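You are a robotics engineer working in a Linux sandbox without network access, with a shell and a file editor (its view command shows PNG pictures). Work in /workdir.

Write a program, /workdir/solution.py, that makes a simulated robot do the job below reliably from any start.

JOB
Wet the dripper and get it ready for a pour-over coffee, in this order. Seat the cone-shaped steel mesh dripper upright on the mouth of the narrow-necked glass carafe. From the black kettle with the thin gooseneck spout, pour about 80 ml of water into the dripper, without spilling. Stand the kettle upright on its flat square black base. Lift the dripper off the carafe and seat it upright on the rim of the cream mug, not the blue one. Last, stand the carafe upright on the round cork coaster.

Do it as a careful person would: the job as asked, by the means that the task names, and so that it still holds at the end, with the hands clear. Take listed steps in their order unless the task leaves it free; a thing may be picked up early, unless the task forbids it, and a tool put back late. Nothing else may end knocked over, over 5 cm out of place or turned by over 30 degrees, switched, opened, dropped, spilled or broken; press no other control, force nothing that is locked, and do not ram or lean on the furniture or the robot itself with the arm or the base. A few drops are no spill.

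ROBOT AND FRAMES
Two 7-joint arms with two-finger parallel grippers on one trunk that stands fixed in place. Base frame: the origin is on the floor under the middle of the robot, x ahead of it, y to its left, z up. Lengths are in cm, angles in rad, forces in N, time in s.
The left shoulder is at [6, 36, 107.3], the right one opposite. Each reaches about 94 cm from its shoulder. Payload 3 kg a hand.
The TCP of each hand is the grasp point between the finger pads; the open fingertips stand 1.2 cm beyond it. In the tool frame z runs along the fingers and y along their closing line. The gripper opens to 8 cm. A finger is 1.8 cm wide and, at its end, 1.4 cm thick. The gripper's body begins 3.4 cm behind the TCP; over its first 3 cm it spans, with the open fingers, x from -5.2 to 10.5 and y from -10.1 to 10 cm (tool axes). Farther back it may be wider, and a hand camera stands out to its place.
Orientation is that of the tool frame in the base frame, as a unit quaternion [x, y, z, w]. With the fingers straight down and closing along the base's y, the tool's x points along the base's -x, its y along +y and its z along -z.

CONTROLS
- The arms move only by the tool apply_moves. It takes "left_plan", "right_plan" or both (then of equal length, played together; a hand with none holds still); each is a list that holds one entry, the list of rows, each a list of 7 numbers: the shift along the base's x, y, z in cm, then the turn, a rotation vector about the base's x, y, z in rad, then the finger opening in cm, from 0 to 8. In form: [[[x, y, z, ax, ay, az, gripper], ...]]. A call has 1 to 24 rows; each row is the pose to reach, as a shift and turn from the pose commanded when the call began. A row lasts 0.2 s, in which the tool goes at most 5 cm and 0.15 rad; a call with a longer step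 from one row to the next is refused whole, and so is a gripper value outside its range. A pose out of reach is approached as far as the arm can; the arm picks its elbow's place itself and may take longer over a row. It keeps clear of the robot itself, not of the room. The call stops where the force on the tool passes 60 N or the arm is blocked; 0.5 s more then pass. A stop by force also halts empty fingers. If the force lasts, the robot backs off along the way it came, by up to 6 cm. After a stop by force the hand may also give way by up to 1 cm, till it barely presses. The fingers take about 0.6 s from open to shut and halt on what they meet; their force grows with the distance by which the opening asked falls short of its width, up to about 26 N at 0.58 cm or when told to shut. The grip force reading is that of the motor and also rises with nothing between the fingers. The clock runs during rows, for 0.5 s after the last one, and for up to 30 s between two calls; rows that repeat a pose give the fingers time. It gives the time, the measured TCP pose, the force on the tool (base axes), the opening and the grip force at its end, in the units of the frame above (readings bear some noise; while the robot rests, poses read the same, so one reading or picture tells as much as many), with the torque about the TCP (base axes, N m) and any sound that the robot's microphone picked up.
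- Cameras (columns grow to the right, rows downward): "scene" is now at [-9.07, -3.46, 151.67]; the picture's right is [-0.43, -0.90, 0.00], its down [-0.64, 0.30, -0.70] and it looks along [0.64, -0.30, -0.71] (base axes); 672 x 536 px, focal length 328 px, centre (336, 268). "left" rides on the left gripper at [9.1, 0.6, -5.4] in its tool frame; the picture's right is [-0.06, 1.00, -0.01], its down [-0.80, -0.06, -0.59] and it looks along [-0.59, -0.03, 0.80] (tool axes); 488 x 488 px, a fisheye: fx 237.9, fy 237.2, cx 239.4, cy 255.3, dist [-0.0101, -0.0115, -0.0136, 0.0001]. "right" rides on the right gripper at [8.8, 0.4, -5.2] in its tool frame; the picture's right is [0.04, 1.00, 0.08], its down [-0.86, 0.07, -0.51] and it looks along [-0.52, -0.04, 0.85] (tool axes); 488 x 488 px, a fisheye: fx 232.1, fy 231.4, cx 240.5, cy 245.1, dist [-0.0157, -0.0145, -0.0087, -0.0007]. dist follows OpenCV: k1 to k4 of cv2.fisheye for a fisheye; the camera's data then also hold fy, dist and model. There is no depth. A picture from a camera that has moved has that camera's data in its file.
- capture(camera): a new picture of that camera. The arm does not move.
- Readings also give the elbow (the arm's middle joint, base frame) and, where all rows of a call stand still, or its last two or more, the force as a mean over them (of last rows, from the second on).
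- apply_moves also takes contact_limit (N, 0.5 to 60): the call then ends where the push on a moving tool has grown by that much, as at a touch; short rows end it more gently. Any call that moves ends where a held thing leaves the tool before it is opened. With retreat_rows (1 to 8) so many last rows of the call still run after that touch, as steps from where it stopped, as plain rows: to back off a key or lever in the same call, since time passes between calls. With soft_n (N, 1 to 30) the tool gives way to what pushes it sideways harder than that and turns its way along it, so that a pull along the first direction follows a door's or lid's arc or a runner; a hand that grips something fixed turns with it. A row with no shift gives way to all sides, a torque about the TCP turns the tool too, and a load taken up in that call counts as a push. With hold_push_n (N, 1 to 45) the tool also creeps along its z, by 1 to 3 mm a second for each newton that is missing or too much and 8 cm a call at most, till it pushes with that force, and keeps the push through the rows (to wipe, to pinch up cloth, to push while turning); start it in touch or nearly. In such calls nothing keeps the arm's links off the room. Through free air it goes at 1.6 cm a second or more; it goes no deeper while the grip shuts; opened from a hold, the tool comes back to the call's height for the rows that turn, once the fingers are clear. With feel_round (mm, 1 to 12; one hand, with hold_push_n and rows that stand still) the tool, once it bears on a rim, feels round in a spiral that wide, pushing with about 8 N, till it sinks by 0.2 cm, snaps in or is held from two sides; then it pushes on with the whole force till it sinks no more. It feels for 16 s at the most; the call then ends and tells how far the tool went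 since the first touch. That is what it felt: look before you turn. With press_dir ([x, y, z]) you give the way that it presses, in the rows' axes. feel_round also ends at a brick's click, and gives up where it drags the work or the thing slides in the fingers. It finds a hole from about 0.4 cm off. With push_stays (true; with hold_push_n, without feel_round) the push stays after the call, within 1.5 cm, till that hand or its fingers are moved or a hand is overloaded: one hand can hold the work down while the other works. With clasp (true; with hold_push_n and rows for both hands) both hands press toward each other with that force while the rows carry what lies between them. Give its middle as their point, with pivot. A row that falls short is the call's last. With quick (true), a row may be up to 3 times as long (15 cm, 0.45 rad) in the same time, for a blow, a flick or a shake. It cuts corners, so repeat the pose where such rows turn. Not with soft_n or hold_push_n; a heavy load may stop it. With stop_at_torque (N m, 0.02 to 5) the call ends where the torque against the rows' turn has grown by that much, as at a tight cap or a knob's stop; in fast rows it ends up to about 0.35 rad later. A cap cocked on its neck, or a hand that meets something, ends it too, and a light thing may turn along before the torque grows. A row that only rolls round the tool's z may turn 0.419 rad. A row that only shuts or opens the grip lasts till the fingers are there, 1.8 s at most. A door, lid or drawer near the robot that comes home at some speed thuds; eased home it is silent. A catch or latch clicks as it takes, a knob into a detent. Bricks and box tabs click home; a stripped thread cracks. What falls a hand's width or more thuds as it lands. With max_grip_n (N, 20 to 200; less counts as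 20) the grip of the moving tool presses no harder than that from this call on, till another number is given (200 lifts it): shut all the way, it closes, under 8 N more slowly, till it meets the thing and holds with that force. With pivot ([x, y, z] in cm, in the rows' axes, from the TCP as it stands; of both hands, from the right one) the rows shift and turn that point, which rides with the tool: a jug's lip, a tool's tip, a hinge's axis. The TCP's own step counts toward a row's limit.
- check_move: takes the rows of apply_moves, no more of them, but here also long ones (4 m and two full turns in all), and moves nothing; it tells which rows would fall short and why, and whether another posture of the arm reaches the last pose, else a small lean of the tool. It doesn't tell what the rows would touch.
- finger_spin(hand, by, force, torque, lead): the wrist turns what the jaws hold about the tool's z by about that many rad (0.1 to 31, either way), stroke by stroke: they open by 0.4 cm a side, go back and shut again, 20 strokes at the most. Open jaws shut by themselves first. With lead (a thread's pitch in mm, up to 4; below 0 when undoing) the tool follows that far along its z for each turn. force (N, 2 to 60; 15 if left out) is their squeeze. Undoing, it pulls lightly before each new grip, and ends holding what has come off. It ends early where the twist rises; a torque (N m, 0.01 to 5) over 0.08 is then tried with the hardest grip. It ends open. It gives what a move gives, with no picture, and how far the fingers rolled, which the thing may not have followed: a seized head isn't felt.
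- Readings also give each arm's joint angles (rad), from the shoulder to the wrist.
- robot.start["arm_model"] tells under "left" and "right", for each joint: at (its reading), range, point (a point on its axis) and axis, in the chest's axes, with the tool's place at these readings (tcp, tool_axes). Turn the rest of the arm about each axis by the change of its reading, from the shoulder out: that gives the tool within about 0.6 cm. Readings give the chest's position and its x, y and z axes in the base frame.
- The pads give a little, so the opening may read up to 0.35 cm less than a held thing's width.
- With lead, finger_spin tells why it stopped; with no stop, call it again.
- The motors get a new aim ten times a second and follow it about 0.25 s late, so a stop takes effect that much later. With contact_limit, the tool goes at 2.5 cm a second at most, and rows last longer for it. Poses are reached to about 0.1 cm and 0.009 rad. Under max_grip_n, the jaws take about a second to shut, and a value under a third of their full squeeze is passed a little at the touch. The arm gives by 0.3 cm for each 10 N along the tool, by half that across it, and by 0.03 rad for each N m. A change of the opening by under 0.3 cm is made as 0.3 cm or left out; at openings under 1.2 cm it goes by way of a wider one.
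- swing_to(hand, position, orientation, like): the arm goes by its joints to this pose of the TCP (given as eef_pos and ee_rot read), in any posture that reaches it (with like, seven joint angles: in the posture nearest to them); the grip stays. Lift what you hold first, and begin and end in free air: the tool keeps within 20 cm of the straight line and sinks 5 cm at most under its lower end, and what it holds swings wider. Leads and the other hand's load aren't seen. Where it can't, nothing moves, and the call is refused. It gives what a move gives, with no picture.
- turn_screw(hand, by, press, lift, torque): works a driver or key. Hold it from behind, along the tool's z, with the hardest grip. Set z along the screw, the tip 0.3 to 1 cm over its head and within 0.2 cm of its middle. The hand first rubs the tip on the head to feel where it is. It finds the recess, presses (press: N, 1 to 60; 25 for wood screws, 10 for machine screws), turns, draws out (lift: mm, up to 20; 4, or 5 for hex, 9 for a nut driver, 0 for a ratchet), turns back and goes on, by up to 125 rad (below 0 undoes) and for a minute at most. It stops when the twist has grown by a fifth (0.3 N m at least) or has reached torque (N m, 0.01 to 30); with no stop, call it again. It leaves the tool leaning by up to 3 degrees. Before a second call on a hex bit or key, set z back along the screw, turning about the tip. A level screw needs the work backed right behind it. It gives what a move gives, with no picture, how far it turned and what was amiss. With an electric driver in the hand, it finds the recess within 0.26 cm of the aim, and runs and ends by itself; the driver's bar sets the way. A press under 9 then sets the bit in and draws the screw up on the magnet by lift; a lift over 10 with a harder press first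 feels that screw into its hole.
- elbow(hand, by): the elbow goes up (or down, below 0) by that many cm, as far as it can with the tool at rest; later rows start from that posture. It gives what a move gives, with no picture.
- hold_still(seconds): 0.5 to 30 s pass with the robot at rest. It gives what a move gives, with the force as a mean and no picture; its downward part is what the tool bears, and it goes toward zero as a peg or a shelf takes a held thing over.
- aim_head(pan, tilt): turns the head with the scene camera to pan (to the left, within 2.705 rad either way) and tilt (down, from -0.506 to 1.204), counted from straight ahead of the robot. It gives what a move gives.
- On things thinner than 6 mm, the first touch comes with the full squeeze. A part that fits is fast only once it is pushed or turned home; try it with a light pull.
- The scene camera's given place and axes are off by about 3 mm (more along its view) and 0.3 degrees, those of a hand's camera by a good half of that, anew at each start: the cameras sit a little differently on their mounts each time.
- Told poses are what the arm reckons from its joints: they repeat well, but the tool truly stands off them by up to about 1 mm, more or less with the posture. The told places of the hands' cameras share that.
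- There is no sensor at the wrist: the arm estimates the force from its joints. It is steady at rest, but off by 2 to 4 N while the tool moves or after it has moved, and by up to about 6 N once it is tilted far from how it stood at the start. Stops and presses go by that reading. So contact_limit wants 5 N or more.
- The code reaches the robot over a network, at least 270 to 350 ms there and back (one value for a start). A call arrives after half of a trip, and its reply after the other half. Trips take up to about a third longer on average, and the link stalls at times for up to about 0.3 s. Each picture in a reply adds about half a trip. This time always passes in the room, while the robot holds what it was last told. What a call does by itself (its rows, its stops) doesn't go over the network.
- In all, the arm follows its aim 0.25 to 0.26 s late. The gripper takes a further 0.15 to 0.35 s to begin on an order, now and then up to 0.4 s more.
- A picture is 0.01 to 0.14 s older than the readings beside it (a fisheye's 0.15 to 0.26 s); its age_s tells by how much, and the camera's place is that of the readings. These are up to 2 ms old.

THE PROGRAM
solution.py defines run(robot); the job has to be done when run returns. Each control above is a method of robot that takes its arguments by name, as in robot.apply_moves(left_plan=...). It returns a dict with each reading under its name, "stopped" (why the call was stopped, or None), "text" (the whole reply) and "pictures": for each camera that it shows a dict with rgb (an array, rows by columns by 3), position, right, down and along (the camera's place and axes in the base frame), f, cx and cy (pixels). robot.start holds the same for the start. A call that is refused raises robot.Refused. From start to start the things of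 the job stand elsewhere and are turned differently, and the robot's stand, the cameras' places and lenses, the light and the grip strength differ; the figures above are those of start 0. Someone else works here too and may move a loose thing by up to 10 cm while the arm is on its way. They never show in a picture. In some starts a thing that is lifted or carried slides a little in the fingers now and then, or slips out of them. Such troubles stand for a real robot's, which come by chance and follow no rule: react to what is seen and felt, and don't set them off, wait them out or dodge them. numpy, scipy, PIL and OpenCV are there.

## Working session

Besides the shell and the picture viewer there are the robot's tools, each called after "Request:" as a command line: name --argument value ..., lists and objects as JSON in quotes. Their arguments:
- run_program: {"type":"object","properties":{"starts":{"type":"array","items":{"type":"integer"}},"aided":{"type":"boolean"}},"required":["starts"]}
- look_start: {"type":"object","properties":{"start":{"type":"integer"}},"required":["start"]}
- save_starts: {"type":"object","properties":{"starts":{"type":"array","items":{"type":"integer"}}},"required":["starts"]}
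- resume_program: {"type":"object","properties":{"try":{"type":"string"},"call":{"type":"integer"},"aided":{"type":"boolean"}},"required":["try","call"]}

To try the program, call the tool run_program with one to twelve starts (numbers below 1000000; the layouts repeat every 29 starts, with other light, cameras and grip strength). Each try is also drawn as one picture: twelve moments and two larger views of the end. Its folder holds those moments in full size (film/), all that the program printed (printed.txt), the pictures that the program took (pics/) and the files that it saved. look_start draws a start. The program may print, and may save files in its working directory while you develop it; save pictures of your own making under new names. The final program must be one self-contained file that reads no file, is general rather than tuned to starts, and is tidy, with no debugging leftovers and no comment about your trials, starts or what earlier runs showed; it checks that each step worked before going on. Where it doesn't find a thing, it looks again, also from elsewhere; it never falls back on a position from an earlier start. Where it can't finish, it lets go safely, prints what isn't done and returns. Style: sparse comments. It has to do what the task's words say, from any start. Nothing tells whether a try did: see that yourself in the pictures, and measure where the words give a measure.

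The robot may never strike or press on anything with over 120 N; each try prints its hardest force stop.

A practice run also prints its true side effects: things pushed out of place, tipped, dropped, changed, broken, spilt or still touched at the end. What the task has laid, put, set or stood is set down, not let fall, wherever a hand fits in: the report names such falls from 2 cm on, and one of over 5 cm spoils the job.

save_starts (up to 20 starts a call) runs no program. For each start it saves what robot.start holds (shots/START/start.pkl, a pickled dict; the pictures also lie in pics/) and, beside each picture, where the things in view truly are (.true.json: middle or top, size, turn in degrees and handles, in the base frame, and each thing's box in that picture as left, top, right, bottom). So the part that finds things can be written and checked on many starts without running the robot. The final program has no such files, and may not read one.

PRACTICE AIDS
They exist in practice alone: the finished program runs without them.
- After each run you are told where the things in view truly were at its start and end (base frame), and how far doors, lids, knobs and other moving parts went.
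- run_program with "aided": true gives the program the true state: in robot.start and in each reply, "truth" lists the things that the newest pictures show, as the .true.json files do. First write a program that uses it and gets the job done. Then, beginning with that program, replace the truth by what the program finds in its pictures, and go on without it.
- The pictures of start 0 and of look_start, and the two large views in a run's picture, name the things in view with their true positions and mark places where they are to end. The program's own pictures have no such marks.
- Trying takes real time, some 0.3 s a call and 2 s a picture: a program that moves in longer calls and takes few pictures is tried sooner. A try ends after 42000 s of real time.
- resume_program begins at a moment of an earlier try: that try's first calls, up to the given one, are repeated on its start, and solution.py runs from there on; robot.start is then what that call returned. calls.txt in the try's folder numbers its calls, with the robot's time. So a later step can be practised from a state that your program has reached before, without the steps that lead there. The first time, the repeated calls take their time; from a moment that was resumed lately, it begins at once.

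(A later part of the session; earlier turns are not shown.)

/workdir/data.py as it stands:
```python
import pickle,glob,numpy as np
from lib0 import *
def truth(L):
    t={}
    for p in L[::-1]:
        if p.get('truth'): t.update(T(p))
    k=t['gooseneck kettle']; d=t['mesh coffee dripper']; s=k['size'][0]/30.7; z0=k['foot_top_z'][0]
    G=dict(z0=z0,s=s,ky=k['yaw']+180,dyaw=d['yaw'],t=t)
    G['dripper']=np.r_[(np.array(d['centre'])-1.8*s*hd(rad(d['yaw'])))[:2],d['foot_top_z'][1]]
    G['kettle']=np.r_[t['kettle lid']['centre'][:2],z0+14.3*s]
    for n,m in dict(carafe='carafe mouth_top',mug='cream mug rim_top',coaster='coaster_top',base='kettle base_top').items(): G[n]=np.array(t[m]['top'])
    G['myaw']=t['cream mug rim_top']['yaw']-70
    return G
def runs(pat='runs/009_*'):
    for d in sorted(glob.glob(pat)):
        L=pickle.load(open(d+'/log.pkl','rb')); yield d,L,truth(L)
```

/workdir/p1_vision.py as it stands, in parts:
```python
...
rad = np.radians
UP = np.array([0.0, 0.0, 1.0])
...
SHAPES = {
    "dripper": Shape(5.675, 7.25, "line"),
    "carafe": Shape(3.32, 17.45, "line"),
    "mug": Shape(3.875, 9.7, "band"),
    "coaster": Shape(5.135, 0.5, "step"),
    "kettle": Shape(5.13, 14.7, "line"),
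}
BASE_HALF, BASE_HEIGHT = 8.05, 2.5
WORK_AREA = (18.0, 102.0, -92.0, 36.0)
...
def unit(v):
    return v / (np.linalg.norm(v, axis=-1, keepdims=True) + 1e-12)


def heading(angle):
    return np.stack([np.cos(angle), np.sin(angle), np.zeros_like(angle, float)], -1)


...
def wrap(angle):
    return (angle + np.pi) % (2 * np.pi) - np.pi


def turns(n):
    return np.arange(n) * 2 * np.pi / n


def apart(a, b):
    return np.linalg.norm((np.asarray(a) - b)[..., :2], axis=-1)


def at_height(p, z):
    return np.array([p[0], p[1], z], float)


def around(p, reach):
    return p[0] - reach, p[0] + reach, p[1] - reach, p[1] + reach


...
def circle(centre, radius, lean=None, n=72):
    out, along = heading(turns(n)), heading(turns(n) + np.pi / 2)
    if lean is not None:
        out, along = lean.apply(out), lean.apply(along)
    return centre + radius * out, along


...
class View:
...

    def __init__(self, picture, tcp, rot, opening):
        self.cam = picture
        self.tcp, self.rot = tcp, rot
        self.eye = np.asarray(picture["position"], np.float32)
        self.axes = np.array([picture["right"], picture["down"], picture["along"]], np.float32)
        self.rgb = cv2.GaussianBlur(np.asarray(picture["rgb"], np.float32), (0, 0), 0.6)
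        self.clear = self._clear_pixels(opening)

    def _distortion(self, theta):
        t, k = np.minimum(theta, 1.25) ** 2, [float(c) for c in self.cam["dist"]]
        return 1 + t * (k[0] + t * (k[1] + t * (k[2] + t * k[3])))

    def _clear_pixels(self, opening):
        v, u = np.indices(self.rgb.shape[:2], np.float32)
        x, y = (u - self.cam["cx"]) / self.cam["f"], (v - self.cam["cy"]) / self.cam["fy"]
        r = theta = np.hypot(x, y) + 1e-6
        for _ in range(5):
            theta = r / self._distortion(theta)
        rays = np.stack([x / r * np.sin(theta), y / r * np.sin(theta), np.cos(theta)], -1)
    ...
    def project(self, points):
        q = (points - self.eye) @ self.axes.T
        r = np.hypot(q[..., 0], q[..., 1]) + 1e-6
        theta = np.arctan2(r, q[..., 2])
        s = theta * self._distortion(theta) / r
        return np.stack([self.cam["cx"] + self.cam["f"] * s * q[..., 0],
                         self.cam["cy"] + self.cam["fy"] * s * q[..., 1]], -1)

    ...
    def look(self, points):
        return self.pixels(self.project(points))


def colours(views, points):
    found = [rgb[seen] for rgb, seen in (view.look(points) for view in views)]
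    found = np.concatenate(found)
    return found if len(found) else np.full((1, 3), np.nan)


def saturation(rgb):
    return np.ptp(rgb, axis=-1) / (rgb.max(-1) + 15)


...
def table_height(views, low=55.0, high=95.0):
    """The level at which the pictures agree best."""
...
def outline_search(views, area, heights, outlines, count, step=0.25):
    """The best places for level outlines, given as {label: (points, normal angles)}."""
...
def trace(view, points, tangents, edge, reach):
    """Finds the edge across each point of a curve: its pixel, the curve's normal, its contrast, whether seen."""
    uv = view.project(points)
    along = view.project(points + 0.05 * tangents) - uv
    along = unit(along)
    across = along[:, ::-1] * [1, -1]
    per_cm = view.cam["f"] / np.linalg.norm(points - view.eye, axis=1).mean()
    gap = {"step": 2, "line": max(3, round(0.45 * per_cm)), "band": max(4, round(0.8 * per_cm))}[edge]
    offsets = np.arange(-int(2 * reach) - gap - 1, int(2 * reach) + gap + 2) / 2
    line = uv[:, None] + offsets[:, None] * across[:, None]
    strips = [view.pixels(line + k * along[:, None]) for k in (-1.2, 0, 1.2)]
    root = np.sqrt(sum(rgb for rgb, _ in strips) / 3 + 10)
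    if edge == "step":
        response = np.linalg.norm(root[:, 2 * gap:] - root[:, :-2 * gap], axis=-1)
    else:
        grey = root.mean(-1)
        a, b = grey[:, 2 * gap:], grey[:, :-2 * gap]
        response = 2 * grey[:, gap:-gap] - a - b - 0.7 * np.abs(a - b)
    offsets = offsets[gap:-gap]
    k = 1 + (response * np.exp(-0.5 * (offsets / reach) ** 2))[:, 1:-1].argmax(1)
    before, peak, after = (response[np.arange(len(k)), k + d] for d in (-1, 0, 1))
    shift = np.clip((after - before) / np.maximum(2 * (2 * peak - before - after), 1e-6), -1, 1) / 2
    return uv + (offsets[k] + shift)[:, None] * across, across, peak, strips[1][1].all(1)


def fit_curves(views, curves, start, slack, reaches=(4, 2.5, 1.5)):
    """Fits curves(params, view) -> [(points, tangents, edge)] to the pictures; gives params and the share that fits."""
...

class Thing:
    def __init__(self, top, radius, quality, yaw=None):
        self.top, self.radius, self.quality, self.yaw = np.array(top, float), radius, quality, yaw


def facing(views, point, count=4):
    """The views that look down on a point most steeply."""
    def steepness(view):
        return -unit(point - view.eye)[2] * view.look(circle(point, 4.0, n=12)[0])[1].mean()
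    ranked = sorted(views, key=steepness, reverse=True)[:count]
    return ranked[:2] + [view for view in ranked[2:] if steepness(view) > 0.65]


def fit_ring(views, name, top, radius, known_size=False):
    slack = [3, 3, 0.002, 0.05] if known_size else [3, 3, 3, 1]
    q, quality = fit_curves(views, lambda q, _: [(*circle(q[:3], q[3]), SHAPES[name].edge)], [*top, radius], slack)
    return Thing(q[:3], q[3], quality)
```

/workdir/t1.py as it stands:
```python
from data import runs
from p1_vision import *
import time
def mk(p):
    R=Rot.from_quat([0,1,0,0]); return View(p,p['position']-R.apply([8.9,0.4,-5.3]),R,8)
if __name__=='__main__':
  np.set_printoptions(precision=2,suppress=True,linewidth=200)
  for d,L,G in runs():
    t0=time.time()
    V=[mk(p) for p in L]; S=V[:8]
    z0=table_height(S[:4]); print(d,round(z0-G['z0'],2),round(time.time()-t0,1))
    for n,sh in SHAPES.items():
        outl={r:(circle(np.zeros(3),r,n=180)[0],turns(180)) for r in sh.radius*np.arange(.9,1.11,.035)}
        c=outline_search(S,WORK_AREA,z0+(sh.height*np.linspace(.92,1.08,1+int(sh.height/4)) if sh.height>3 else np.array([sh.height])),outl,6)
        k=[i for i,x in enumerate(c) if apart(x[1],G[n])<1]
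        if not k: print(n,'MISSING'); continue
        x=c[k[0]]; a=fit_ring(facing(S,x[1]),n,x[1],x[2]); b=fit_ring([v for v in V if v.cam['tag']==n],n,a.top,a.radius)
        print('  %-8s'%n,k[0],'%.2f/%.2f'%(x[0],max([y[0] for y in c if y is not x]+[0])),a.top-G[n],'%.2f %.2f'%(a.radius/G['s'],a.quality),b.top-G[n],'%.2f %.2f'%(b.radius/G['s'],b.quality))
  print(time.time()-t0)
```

```bash
cd /workdir; python3 - <<'E'
s=open('p1_vision.py').read()
s=s.replace("BASE_HALF, BASE_HEIGHT = 8.05, 2.5","""BASE_HALF, BASE_HEIGHT = 8.25, 2.6
# Profiles as (distance from the axis, height over the foot); they are scaled to the ring that is found.
SPOUT = np.array([(10.6, 5.5), (11.2, 9.0), (12.0, 12.0), (13.2, 13.7), (14.5, 14.1), (16.1, 13.8)])
HANDLES = {
    "dripper": np.array([(6.2, 5.9), (7.0, 5.8), (7.7, 5.7), (8.3, 5.3), (8.7, 4.5), (8.7, 3.3)]),
    "mug": np.array([(4.7, 8.3), (5.4, 8.3), (6.1, 8.2), (6.8, 7.9), (7.3, 7.2), (7.5, 6.0)]),
    "kettle": np.array([(11.6, 10.5), (12.0, 12.0), (13.2, 13.7), (14.0, 14.0), (14.8, 14.1), (15.5, 14.0)]),
}""")
s=s.replace('''    gap = {"step": 2, "line": max(3, round(0.45 * per_cm)), "band": max(4, round(0.8 * per_cm))}[edge]''',
'''    least, width = {"step": (2, 0), "line": (3, 0.45), "band": (4, 0.8), "dark": (4, 1.3)}[edge]
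    gap = max(least, round(width * per_cm))''')
s=s.replace("        grey = root.mean(-1)\n        a, b","        grey = root.mean(-1) * (-1 if edge == \"dark\" else 1)\n        a, b")
s=s.replace('''    def __init__(self, picture, tcp, rot, opening):''','''    def __init__(self, picture, tcp, rot, opening, mount=np.zeros(6)):''')
s=s.replace('''        self.clear = self._clear_pixels(opening)
''','''        self.clear = self._clear_pixels(opening)
        self.remount(mount)

    def remount(self, mount):
        """Corrects the camera's pose by a shift and a turn in its own axes."""
        self.eye = (self.eye + mount[:3] @ self.axes).astype(np.float32)
        self.axes = Rot.from_rotvec(mount[3:] @ self.axes).apply(self.axes).astype(np.float32)

    def hide(self, points):
        hull = cv2.convexHull(np.round(self.project(points)).astype(np.int32))
        cv2.fillConvexPoly(self.clear, hull, 0)
''')
s=s[:s.index('class Thing:')]
s+='''class Thing:
    """Where a thing's ring (or top) is, its size, and the way its handle (the kettle's spout) points."""

    def __init__(self, name, top, radius, quality):
        self.name, self.top, self.radius, self.quality = name, np.array(top, float), radius, quality
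        self.height = self.yaw = None

    @property
    def foot(self):
        return self.top - self.height * UP

    @property
    def scale(self):
        shape = SHAPES[self.name]
        return np.array([self.radius / shape.radius, self.height / shape.height])

    def points(self, profile, yaw=None):
        out, up = (np.atleast_2d(profile) * self.scale).T
        return self.foot + out[:, None] * heading(self.yaw if yaw is None else yaw) + up[:, None] * UP


def facing(views, point, count=4):
    """The views that look down on a point most steeply."""
    def steepness(view):
        return -unit(point - view.eye)[2] * view.look(circle(point, 4.0, n=12)[0])[1].mean()
    ranked = sorted(views, key=steepness, reverse=True)[:count]
    return ranked[:2] + [view for view in ranked[2:] if steepness(view) > 0.65]


def fit_ring(views, name, top, radius, known_size=False):
    slack = [3, 3, 0.002, 0.05] if known_size else [3, 3, 3, 1]
    q, quality = fit_curves(views, lambda q, _: [(*circle(q[:3], q[3]), SHAPES[name].edge)], [*top, radius], slack)
    return Thing(name, q[:3], q[3], quality)


def disc_support(views, centre, radius):
    return fit_curves(views, lambda q, _: [(*circle(q[:3], q[3]), "step")], [*centre, radius],
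                      [0.05, 0.05, 0.1, 0.1], (2.5, 1.5))[1]


def ramp(value, bad, good):
    return float(np.clip(np.nan_to_num((value - bad) / (good - bad)), 0, 1))


def likeness(views, thing, floors):
    """How much a ring looks like the thing that it is taken for, from 0 to 1."""
    shape, top, radius = SHAPES[thing.name], thing.top, thing.radius
    size = radius / shape.radius
    misfit = min(abs(top[2] - floor - size * shape.height) for floor in floors) / (0.6 + 0.05 * shape.height)
    score = thing.quality * ramp(abs(size - 0.97), 0.17, 0.1) * ramp(misfit, 2.5, 1)
    inside = colours(views, np.concatenate([circle(top, k * radius)[0] for k in (0.5, 0.65, 0.8)]))
    fill, rim = np.median(inside, 0), np.median(colours(views, circle(top, radius)[0]), 0)
    if thing.name == "dripper":
        return score * ramp(saturation(fill), 0.4, 0.22) * ramp(fill.mean(), 30, 55) * ramp(rim.mean(), 75, 115) \\
            * ramp(rim.mean() / fill.mean(), 0.8, 1.15)
    if thing.name == "mug":
        return score * ramp(rim.mean(), 130, 175) * ramp(rim[0] / rim[2], 0.85, 0.97) \\
            * ramp(rim.mean() / fill.mean(), 0.95, 1.15) * ramp(saturation(fill), 0.5, 0.32)
    if thing.name == "coaster":
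        return score * ramp(fill[0] / fill[2], 1.05, 1.25) * ramp(fill[1] / fill[0], 0.6, 0.72) \\
            * ramp(inside.mean(1).std() / fill.mean(), 0.3, 0.14)
    if thing.name == "carafe":
        bottom = disc_support(views, top - 16.6 * size * UP, 3.9 * size)
        return score ** 0.7 * ramp(bottom, 0.3, 0.7) * ramp(saturation(fill), 0.1, 0.3) * ramp(fill.mean(), 35, 65)
    knob = disc_support(views, top + 2.8 * size * UP, 2.0 * size)
    return score ** 0.7 * ramp(knob, 0.3, 0.7) * ramp(fill.mean(), 170, 120) * ramp(saturation(fill), 0.5, 0.32)


def handle_yaw(views, thing):
    """The direction in which a handle or spout stands out from its background."""
    yaws = turns(180)
    points = np.array([thing.points(HANDLES[thing.name], yaw) for yaw in yaws])
    side = 1.2 * heading(yaws + np.pi / 2)[:, None]
    total = count = 0
    for view in views:
        (mid, seen), (a, _), (b, _) = (view.look(points + k * side) for k in (0, -1, 1))
        if thing.name == "mug":
            mid, a, b = (np.log(rgb.min(-1) + 20) for rgb in (mid, a, b))
        else:
            mid, a, b = (-np.log(rgb.max(-1) + 20) for rgb in (mid, a, b))
        total = total + (seen * np.clip(mid - np.maximum(a, b), 0, 0.5)).mean(1)
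        count = count + seen.mean(1)
    score = ndimage.gaussian_filter1d(total / (count + 0.5), 1.0, mode="wrap")
    yaw = yaws[score.argmax()]
    if thing.name == "kettle":
        def spout(q, _):
            p = thing.points(ndimage.zoom(HANDLES["kettle"], (4, 1), order=1), q[0])
            return [(p, unit(np.gradient(p, axis=0)), "dark")]
        yaw = fit_curves(views, spout, [yaw], [0.1])[0][0]
    return wrap(yaw), score.max()


def square(half, yaw, n=40):
    normals = np.repeat(yaw + turns(4), n)
    along = heading(normals + np.pi / 2)
    return half * (heading(normals) + np.tile(np.linspace(-0.85, 0.85, n), 4)[:, None] * along), normals


def fit_base(views, top, half, yaw, known_size=False):
    def outline(q, view):
        points, normals = square(q[3], q[4], 18)
        wall_shows = heading(normals - q[4] + yaw) @ (view.eye - top) > half
        points = q[:3] + points - np.where(wall_shows, 0.85, 0.1)[:, None] * BASE_HEIGHT * UP
        return [(points, heading(normals + np.pi / 2), "step")]

    q, quality = fit_curves(views, outline, [*top, half, yaw], [3, 3, 0.002, 0.01 if known_size else 1, 1])
    base = Thing("base", q[:3], q[3], quality)
    base.yaw = q[4]
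    return base


def find_base(views, area, table):
    outlines = {(half, yaw): square(half, yaw) for half in BASE_HALF * np.arange(0.88, 1.1, 0.04)
                for yaw in rad(np.arange(0, 90, 4.5))}
    found = []
    for _, top, (half, yaw) in outline_search(views, area, [table + 0.8 * BASE_HEIGHT], outlines, 8, 0.4):
        near = facing(views, top)
        base = fit_base(near, at_height(top, table + BASE_HEIGHT * half / BASE_HALF), half, yaw)
        fill = colours(near, np.concatenate([base.top + square(k * base.radius, base.yaw)[0] for k in (0.4, 0.6, 0.8)]))
        beside = colours(near, at_height(base.top, table) + square(1.3 * base.radius, base.yaw)[0])
        dark = np.mean(fill.max(-1) < 0.7 * np.median(beside.max(-1)))
        plug = disc_support(near, base.top + 0.3 * UP, 0.2 * base.radius)
        base.quality *= ramp(dark, 0.4, 0.8) * ramp(plug, 0.25, 0.6)
        found.append(base)
    return found


def find(views, name, area, floors):
    """The best match for a thing that stands on one of these levels, or None."""
    if name == "base":
        found = find_base(views, area, floors[0])
    else:
        shape = SHAPES[name]
        outlines = {r: (r * heading(turns(180)), turns(180)) for r in shape.radius * np.arange(0.86, 1.1, 0.03)}
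        sizes = np.linspace(0.87, 1.07, 2 + int(shape.height / 3)) if shape.height > 3 else [1.0]
        heights = [floor + size * shape.height for floor in floors for size in sizes]
        found = []
        for _, top, radius in outline_search(views, area, heights, outlines, 30 if name == "carafe" else 10):
            near = facing(views, top)
            thing = fit_ring(near, name, top, radius)
            thing.quality = likeness(near, thing, floors)
            found.append(thing)
    best = max(found, key=lambda thing: thing.quality, default=None)
    if best is None or best.quality < 0.45:
        return None
    nominal = BASE_HEIGHT if name == "base" else SHAPES[name].height
    best.height = min((best.top[2] - floor for floor in floors), key=lambda h: abs(h - nominal))
    if name in HANDLES:
        best.yaw, best.hs = handle_yaw(facing(views, best.top, 6), best)
    best.second = max([t.quality for t in found if apart(t.top, best.top) > 1.5] + [0])
    return best


def calibrate(views, things):
    """Refines the rings together with the way the camera sits on its bracket."""
    def curves(q, view):
        back = Rot.from_rotvec(-q[3:6] @ view.axes)
        rings = [circle(ring[:3], ring[3], n=48) for ring in q[6:].reshape(-1, 4)]
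        return [(view.eye + back.apply(points - view.eye - q[:3] @ view.axes), along, SHAPES[thing.name].edge)
                for thing, (points, along) in zip(things, rings) if -unit(thing.top - view.eye)[2] > 0.55]

    start = np.concatenate([np.zeros(6)] + [[*thing.top, thing.radius] for thing in things])
    views = [view for view in views if curves(start, view)]
    q, _ = fit_curves(views, curves, start, [0.05] * 3 + [0.001] * 3 + [1.0] * (len(start) - 6), (4, 2.5, 1.5, 1.5))
    for thing, ring in zip(things, q[6:].reshape(-1, 4)):
        thing.top, thing.radius = ring[:3], ring[3]
    return q[:6]
'''
open('p1_vision.py','w').write(s)
E
cat > t2.py <<'E'
from t1 import *
np.set_printoptions(precision=2,suppress=True,linewidth=200)
for d,L,G in runs():
    V=[mk(p) for p in L]; S=V[:8]; z0=table_height(S[:4])-0.3
    o=d[-2:]
    for n in [*SHAPES,'base']:
        o+=' |'+n[:3]
        for vs,ar in ((S,WORK_AREA),([v for v in V if v.cam['tag']==n],around(G[n],22))):
            a=find(vs,n,ar,[z0])
            if a is None: o+=' NONE'; continue
            o+=' %.2f/%.2f'%(a.quality,a.second)+(' WRONG' if apart(a.top,G[n])>.7 else '')
        if a is None: continue
        if n in HANDLES: o+=' y%.1f(%.2f)'%(np.degrees(wrap(a.yaw-rad(G[dict(dripper='dyaw',mug='myaw',kettle='ky')[n]]))),a.hs)
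        if n=='kettle': e=a.top-G[n]
        if n=='base': o+=' %s %.2f'%((a.top-G[n]-e)[:2],a.radius/G['s'])
    print(o)
E
time python3 t2.py
```

```text
t1 |dri 0.97/0.10 1.00/0.00 y0.0(0.27) |car 0.81/0.19 0.85/0.30 |mug 0.98/0.10 0.97/0.00 y0.0(0.28) |coa 0.98/0.00 1.00/0.05 |ket 0.68/0.22 0.91/0.17 y-0.3(0.20) |bas 0.96/0.45 0.98/0.55 [-0.08 -0.06] 8.19
10 |dri 0.95/0.06 1.00/0.05 y-1.0(0.27) |car 0.87/0.31 0.86/0.25 |mug 1.00/0.21 1.00/0.11 y0.0(0.36) |coa 0.99/0.00 1.00/0.38 |ket 0.85/0.24 0.91/0.13 y-0.8(0.17) |bas 0.94/0.00 0.94/0.13 [-0.15 -0.1 ] 8.14
15 |dri 0.95/0.28 0.99/0.00 y-1.0(0.27) |car 0.81/0.37 0.76/0.27 |mug 0.94/0.03 1.00/0.00 y-1.0(0.36) |coa 0.94/0.18 1.00/0.01 |ket 0.81/0.10 0.95/0.20 y-0.9(0.21) |bas 0.95/0.30 0.94/0.19 [ 0.01 -0.18] 8.20
t2 |dri 0.84/0.04 0.97/0.00 y-1.0(0.28) |car 0.58/0.21 0.67/0.39 |mug 0.99/0.07 0.97/0.02 y2.0(0.30) |coa 1.00/0.00 1.00/0.45 |ket 0.62/0.32 0.87/0.07 y-0.9(0.22) |bas 0.96/0.33 1.00/0.48 [ 0.2  -0.19] 8.20
23 |dri 0.98/0.08 1.00/0.00 y0.0(0.24) |car 0.81/0.20 0.84/0.31 |mug 0.96/0.11 1.00/0.04 y1.0(0.32) |coa 1.00/0.14 1.00/0.00 |ket 0.69/0.23 0.92/0.07 y-1.5(0.15) |bas 0.94/0.42 0.99/0.25 [-0.07 -0.13] 8.21
25 |dri 0.98/0.14 0.99/0.02 y0.0(0.28) |car 0.90/0.44 0.88/0.32 |mug 1.00/0.12 1.00/0.08 y0.0(0.25) |coa 0.94/0.14 0.99/0.46 |ket 0.83/0.27 0.89/0.25 y-1.1(0.16) |bas 0.94/0.41 0.99/0.00 [-0.11 -0.22] 8.18
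26 |dri 0.85/0.07 1.00/0.00 y-0.0(0.27) |car 0.81/0.29 0.83/0.25 |mug 1.00/0.06 1.00/0.05 y0.0(0.39) |coa 1.00/0.00 0.99/0.50 |ket 0.85/0.12 0.98/0.13 y-1.3(0.21) |bas 0.95/0.19 0.92/0.51 [-0.16 -0.02] 8.15
27 |dri 1.00/0.24 1.00/0.00 y0.0(0.28) |car 0.80/0.34 0.83/0.54 |mug 0.96/0.15 0.99/0.01 y-1.0(0.34) |coa 0.98/0.00 1.00/0.02 |ket 0.79/0.34 0.96/0.34 y-0.8(0.21) |bas 0.91/0.42 0.99/0.57 [-0.06 -0.12] 8.21
t4 |dri 0.97/0.08 1.00/0.00 y-1.0(0.28) |car 0.73/0.31 0.79/0.36 |mug 0.99/0.06 1.00/0.02 y0.0(0.30) |coa 1.00/0.27 0.97/0.26 |ket 0.83/0.17 0.95/0.18 y-1.0(0.21) |bas 0.95/0.00 0.97/0.49 [ 0.2  -0.22] 8.24
t8 |dri 0.96/0.20 0.98/0.00 y0.0(0.28) |car 0.88/0.26 0.84/0.24 |mug 1.00/0.12 1.00/0.01 y-1.0(0.37) |coa 0.99/0.26 0.98/0.00 |ket 0.81/0.49 0.98/0.07 y-2.1(0.20) |bas 0.93/0.49 0.99/0.41 [-0.14 -0.11] 8.21
real	2m31.510s
user	2m32.505s
sys	0m1.332s
```

```bash
cd /workdir && ls && cat lib0.py && cat body.py
```

```text
body.py
cam.py
data.py
lib0.py
mont.py
p1_vision.py
pics
runs
shots
solution.py
start0
t1.py
t2.py
tab.py
import numpy as np, cv2, pickle
from scipy.spatial.transform import Rotation as Rot
Z=np.array([0,0,1.])
def unit(v):
    v=np.asarray(v,float); return v/np.linalg.norm(v)
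def hd(a): return np.array([np.cos(a),np.sin(a),0.])
def tool(yaw,pitch,roll=0):
    "fingers point along heading yaw, pitch below level; pitch 90 deg & yaw 0 = start pose (camera toward robot / below)"
    z=hd(yaw)*np.cos(pitch)-Z*np.sin(pitch); y=hd(yaw+np.pi/2); x=np.cross(y,z)
    return Rot.from_matrix(np.c_[x,y,z])*Rot.from_rotvec([0,0,roll])
rad=np.radians
class Bot:
    def __init__(s,robot):
        s.r=robot; s.last=robot.start; s.log=[]
        s.p={h:np.array(s.last[h+'_eef_pos']) for h in('left','right')}
        s.R={h:Rot.from_quat(s.last[h+'_ee_rot']) for h in('left','right')}
        s.g={h:(8. if s.last[h+'_gripper_width']>7 else 0.) for h in('left','right')}
    def sync(s,h):
        s.p[h]=np.array(s.last[h+'_eef_pos']); s.R[h]=Rot.from_quat(s.last[h+'_ee_rot'])
    def path(s,h,poses,g=None,**kw):
        if g is not None: s.g[h]=g
        for i in range(0,len(poses),24):
            ch=poses[i:i+24]
            rows=[[*map(float,p-s.p[h]),*map(float,(R*s.R[h].inv()).as_rotvec()),float(s.g[h])] for p,R in ch]
            s.last=s.r.apply_moves(**{h+'_plan':[rows]},**kw)
            s.p[h],s.R[h]=ch[-1]
            if s.last['stopped']:
                print('STOP',s.last['stopped']); s.sync(h); return s.last
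        e=np.linalg.norm(s.p[h]-s.last[h+'_eef_pos']); a=(s.R[h]*Rot.from_quat(s.last[h+'_ee_rot']).inv()).magnitude()
        if e>1 or a>0.1: print('short',h,e,a,s.last['text']); s.sync(h)
        return s.last
    def move(s,h,p=None,R=None,g=None,v=4.,w=0.13,n=1,**kw):
        p=s.p[h] if p is None else np.asarray(p,float); R=s.R[h] if R is None else R
        rv=(R*s.R[h].inv()).as_rotvec()
        n=int(max(n,np.ceil(np.linalg.norm(p-s.p[h])/v),np.ceil(np.linalg.norm(rv)/w)))
        return s.path(h,[(s.p[h]+(p-s.p[h])*k/n,Rot.from_rotvec(rv*k/n)*s.R[h]) for k in range(1,n+1)],g,**kw)
    def swing(s,h,p,R,like=None):
        kw={} if like is None else dict(like=[float(x) for x in like])
        s.last=s.r.swing_to(hand=h,position=[float(x) for x in p],orientation=[float(x) for x in R.as_quat()],**kw)
        s.p[h]=np.asarray(p,float); s.R[h]=R
        return s.last
    def cap(s,c,tag=''):
        r=s.r.capture(camera=c); p=dict(r['pictures'][c]); p['tag']=tag; p['cam']=c; p['truth']=r.get('truth'); p['read']={k:v for k,v in r.items() if k not in('pictures','truth')}
        s.log.append(p); return p
    def save(s): pickle.dump(s.log,open('log.pkl','wb'))
def T(r):
    return {t['name']+('_top' if 'top' in t else ''):t for t in r['truth']}
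def about(b,h,c,rv,shift=(0,0,0),n=None,**kw):
    n=n or int(max(1,np.ceil(np.linalg.norm(rv)/0.03)))
    return b.path(h,[(c+Rot.from_rotvec(rv*k/n).apply(b.p[h]-c)+np.array(shift)*k/n,Rot.from_rotvec(rv*k/n)*b.R[h]) for k in range(1,n+1)],**kw)
def pinch(az,sgn=1):
    "rim pinch at azimuth az"
    a=rad(26); z=-hd(az)*np.sin(a)-Z*np.cos(a); x=sgn*hd(az+np.pi/2)
    return Rot.from_matrix(np.c_[x,np.cross(z,x),z])
def run(robot):
    b=Bot(robot); t=T(robot.start); k=t['gooseneck kettle']; d=t['mesh coffee dripper']; z0=k['foot_top_z'][0]
    D=tool(0,rad(90))
    b.move('left',b.p['left']*[1,1,0]+[0,0,122]); b.move('left',[32,50,122])
    b.move('right',b.p['right']*[1,1,0]+[0,0,118])
    for y in (-62,-38,-14,10):
        b.move('right',[42,y,118],D); b.cap('right','survey')
    for x,y in ((54,4),(58,-20),(62,-42),(66,-62)):
        b.move('right',[x,y,z0+34],D); b.cap('right','survey')
    for n,c in [('base',t['kettle base_top']['top']),('kettle',k['centre']),('carafe',t['carafe mouth_top']['top']),('mug',t['cream mug rim_top']['top']),('coaster',t['coaster_top']['top']),('dripper',d['centre'])]:
        for dy in (-7,7):
            b.move('right',[c[0]+(-14 if n=='base' else 2),c[1]+dy,z0+31],D); b.cap('right',n)
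    b.save()
```

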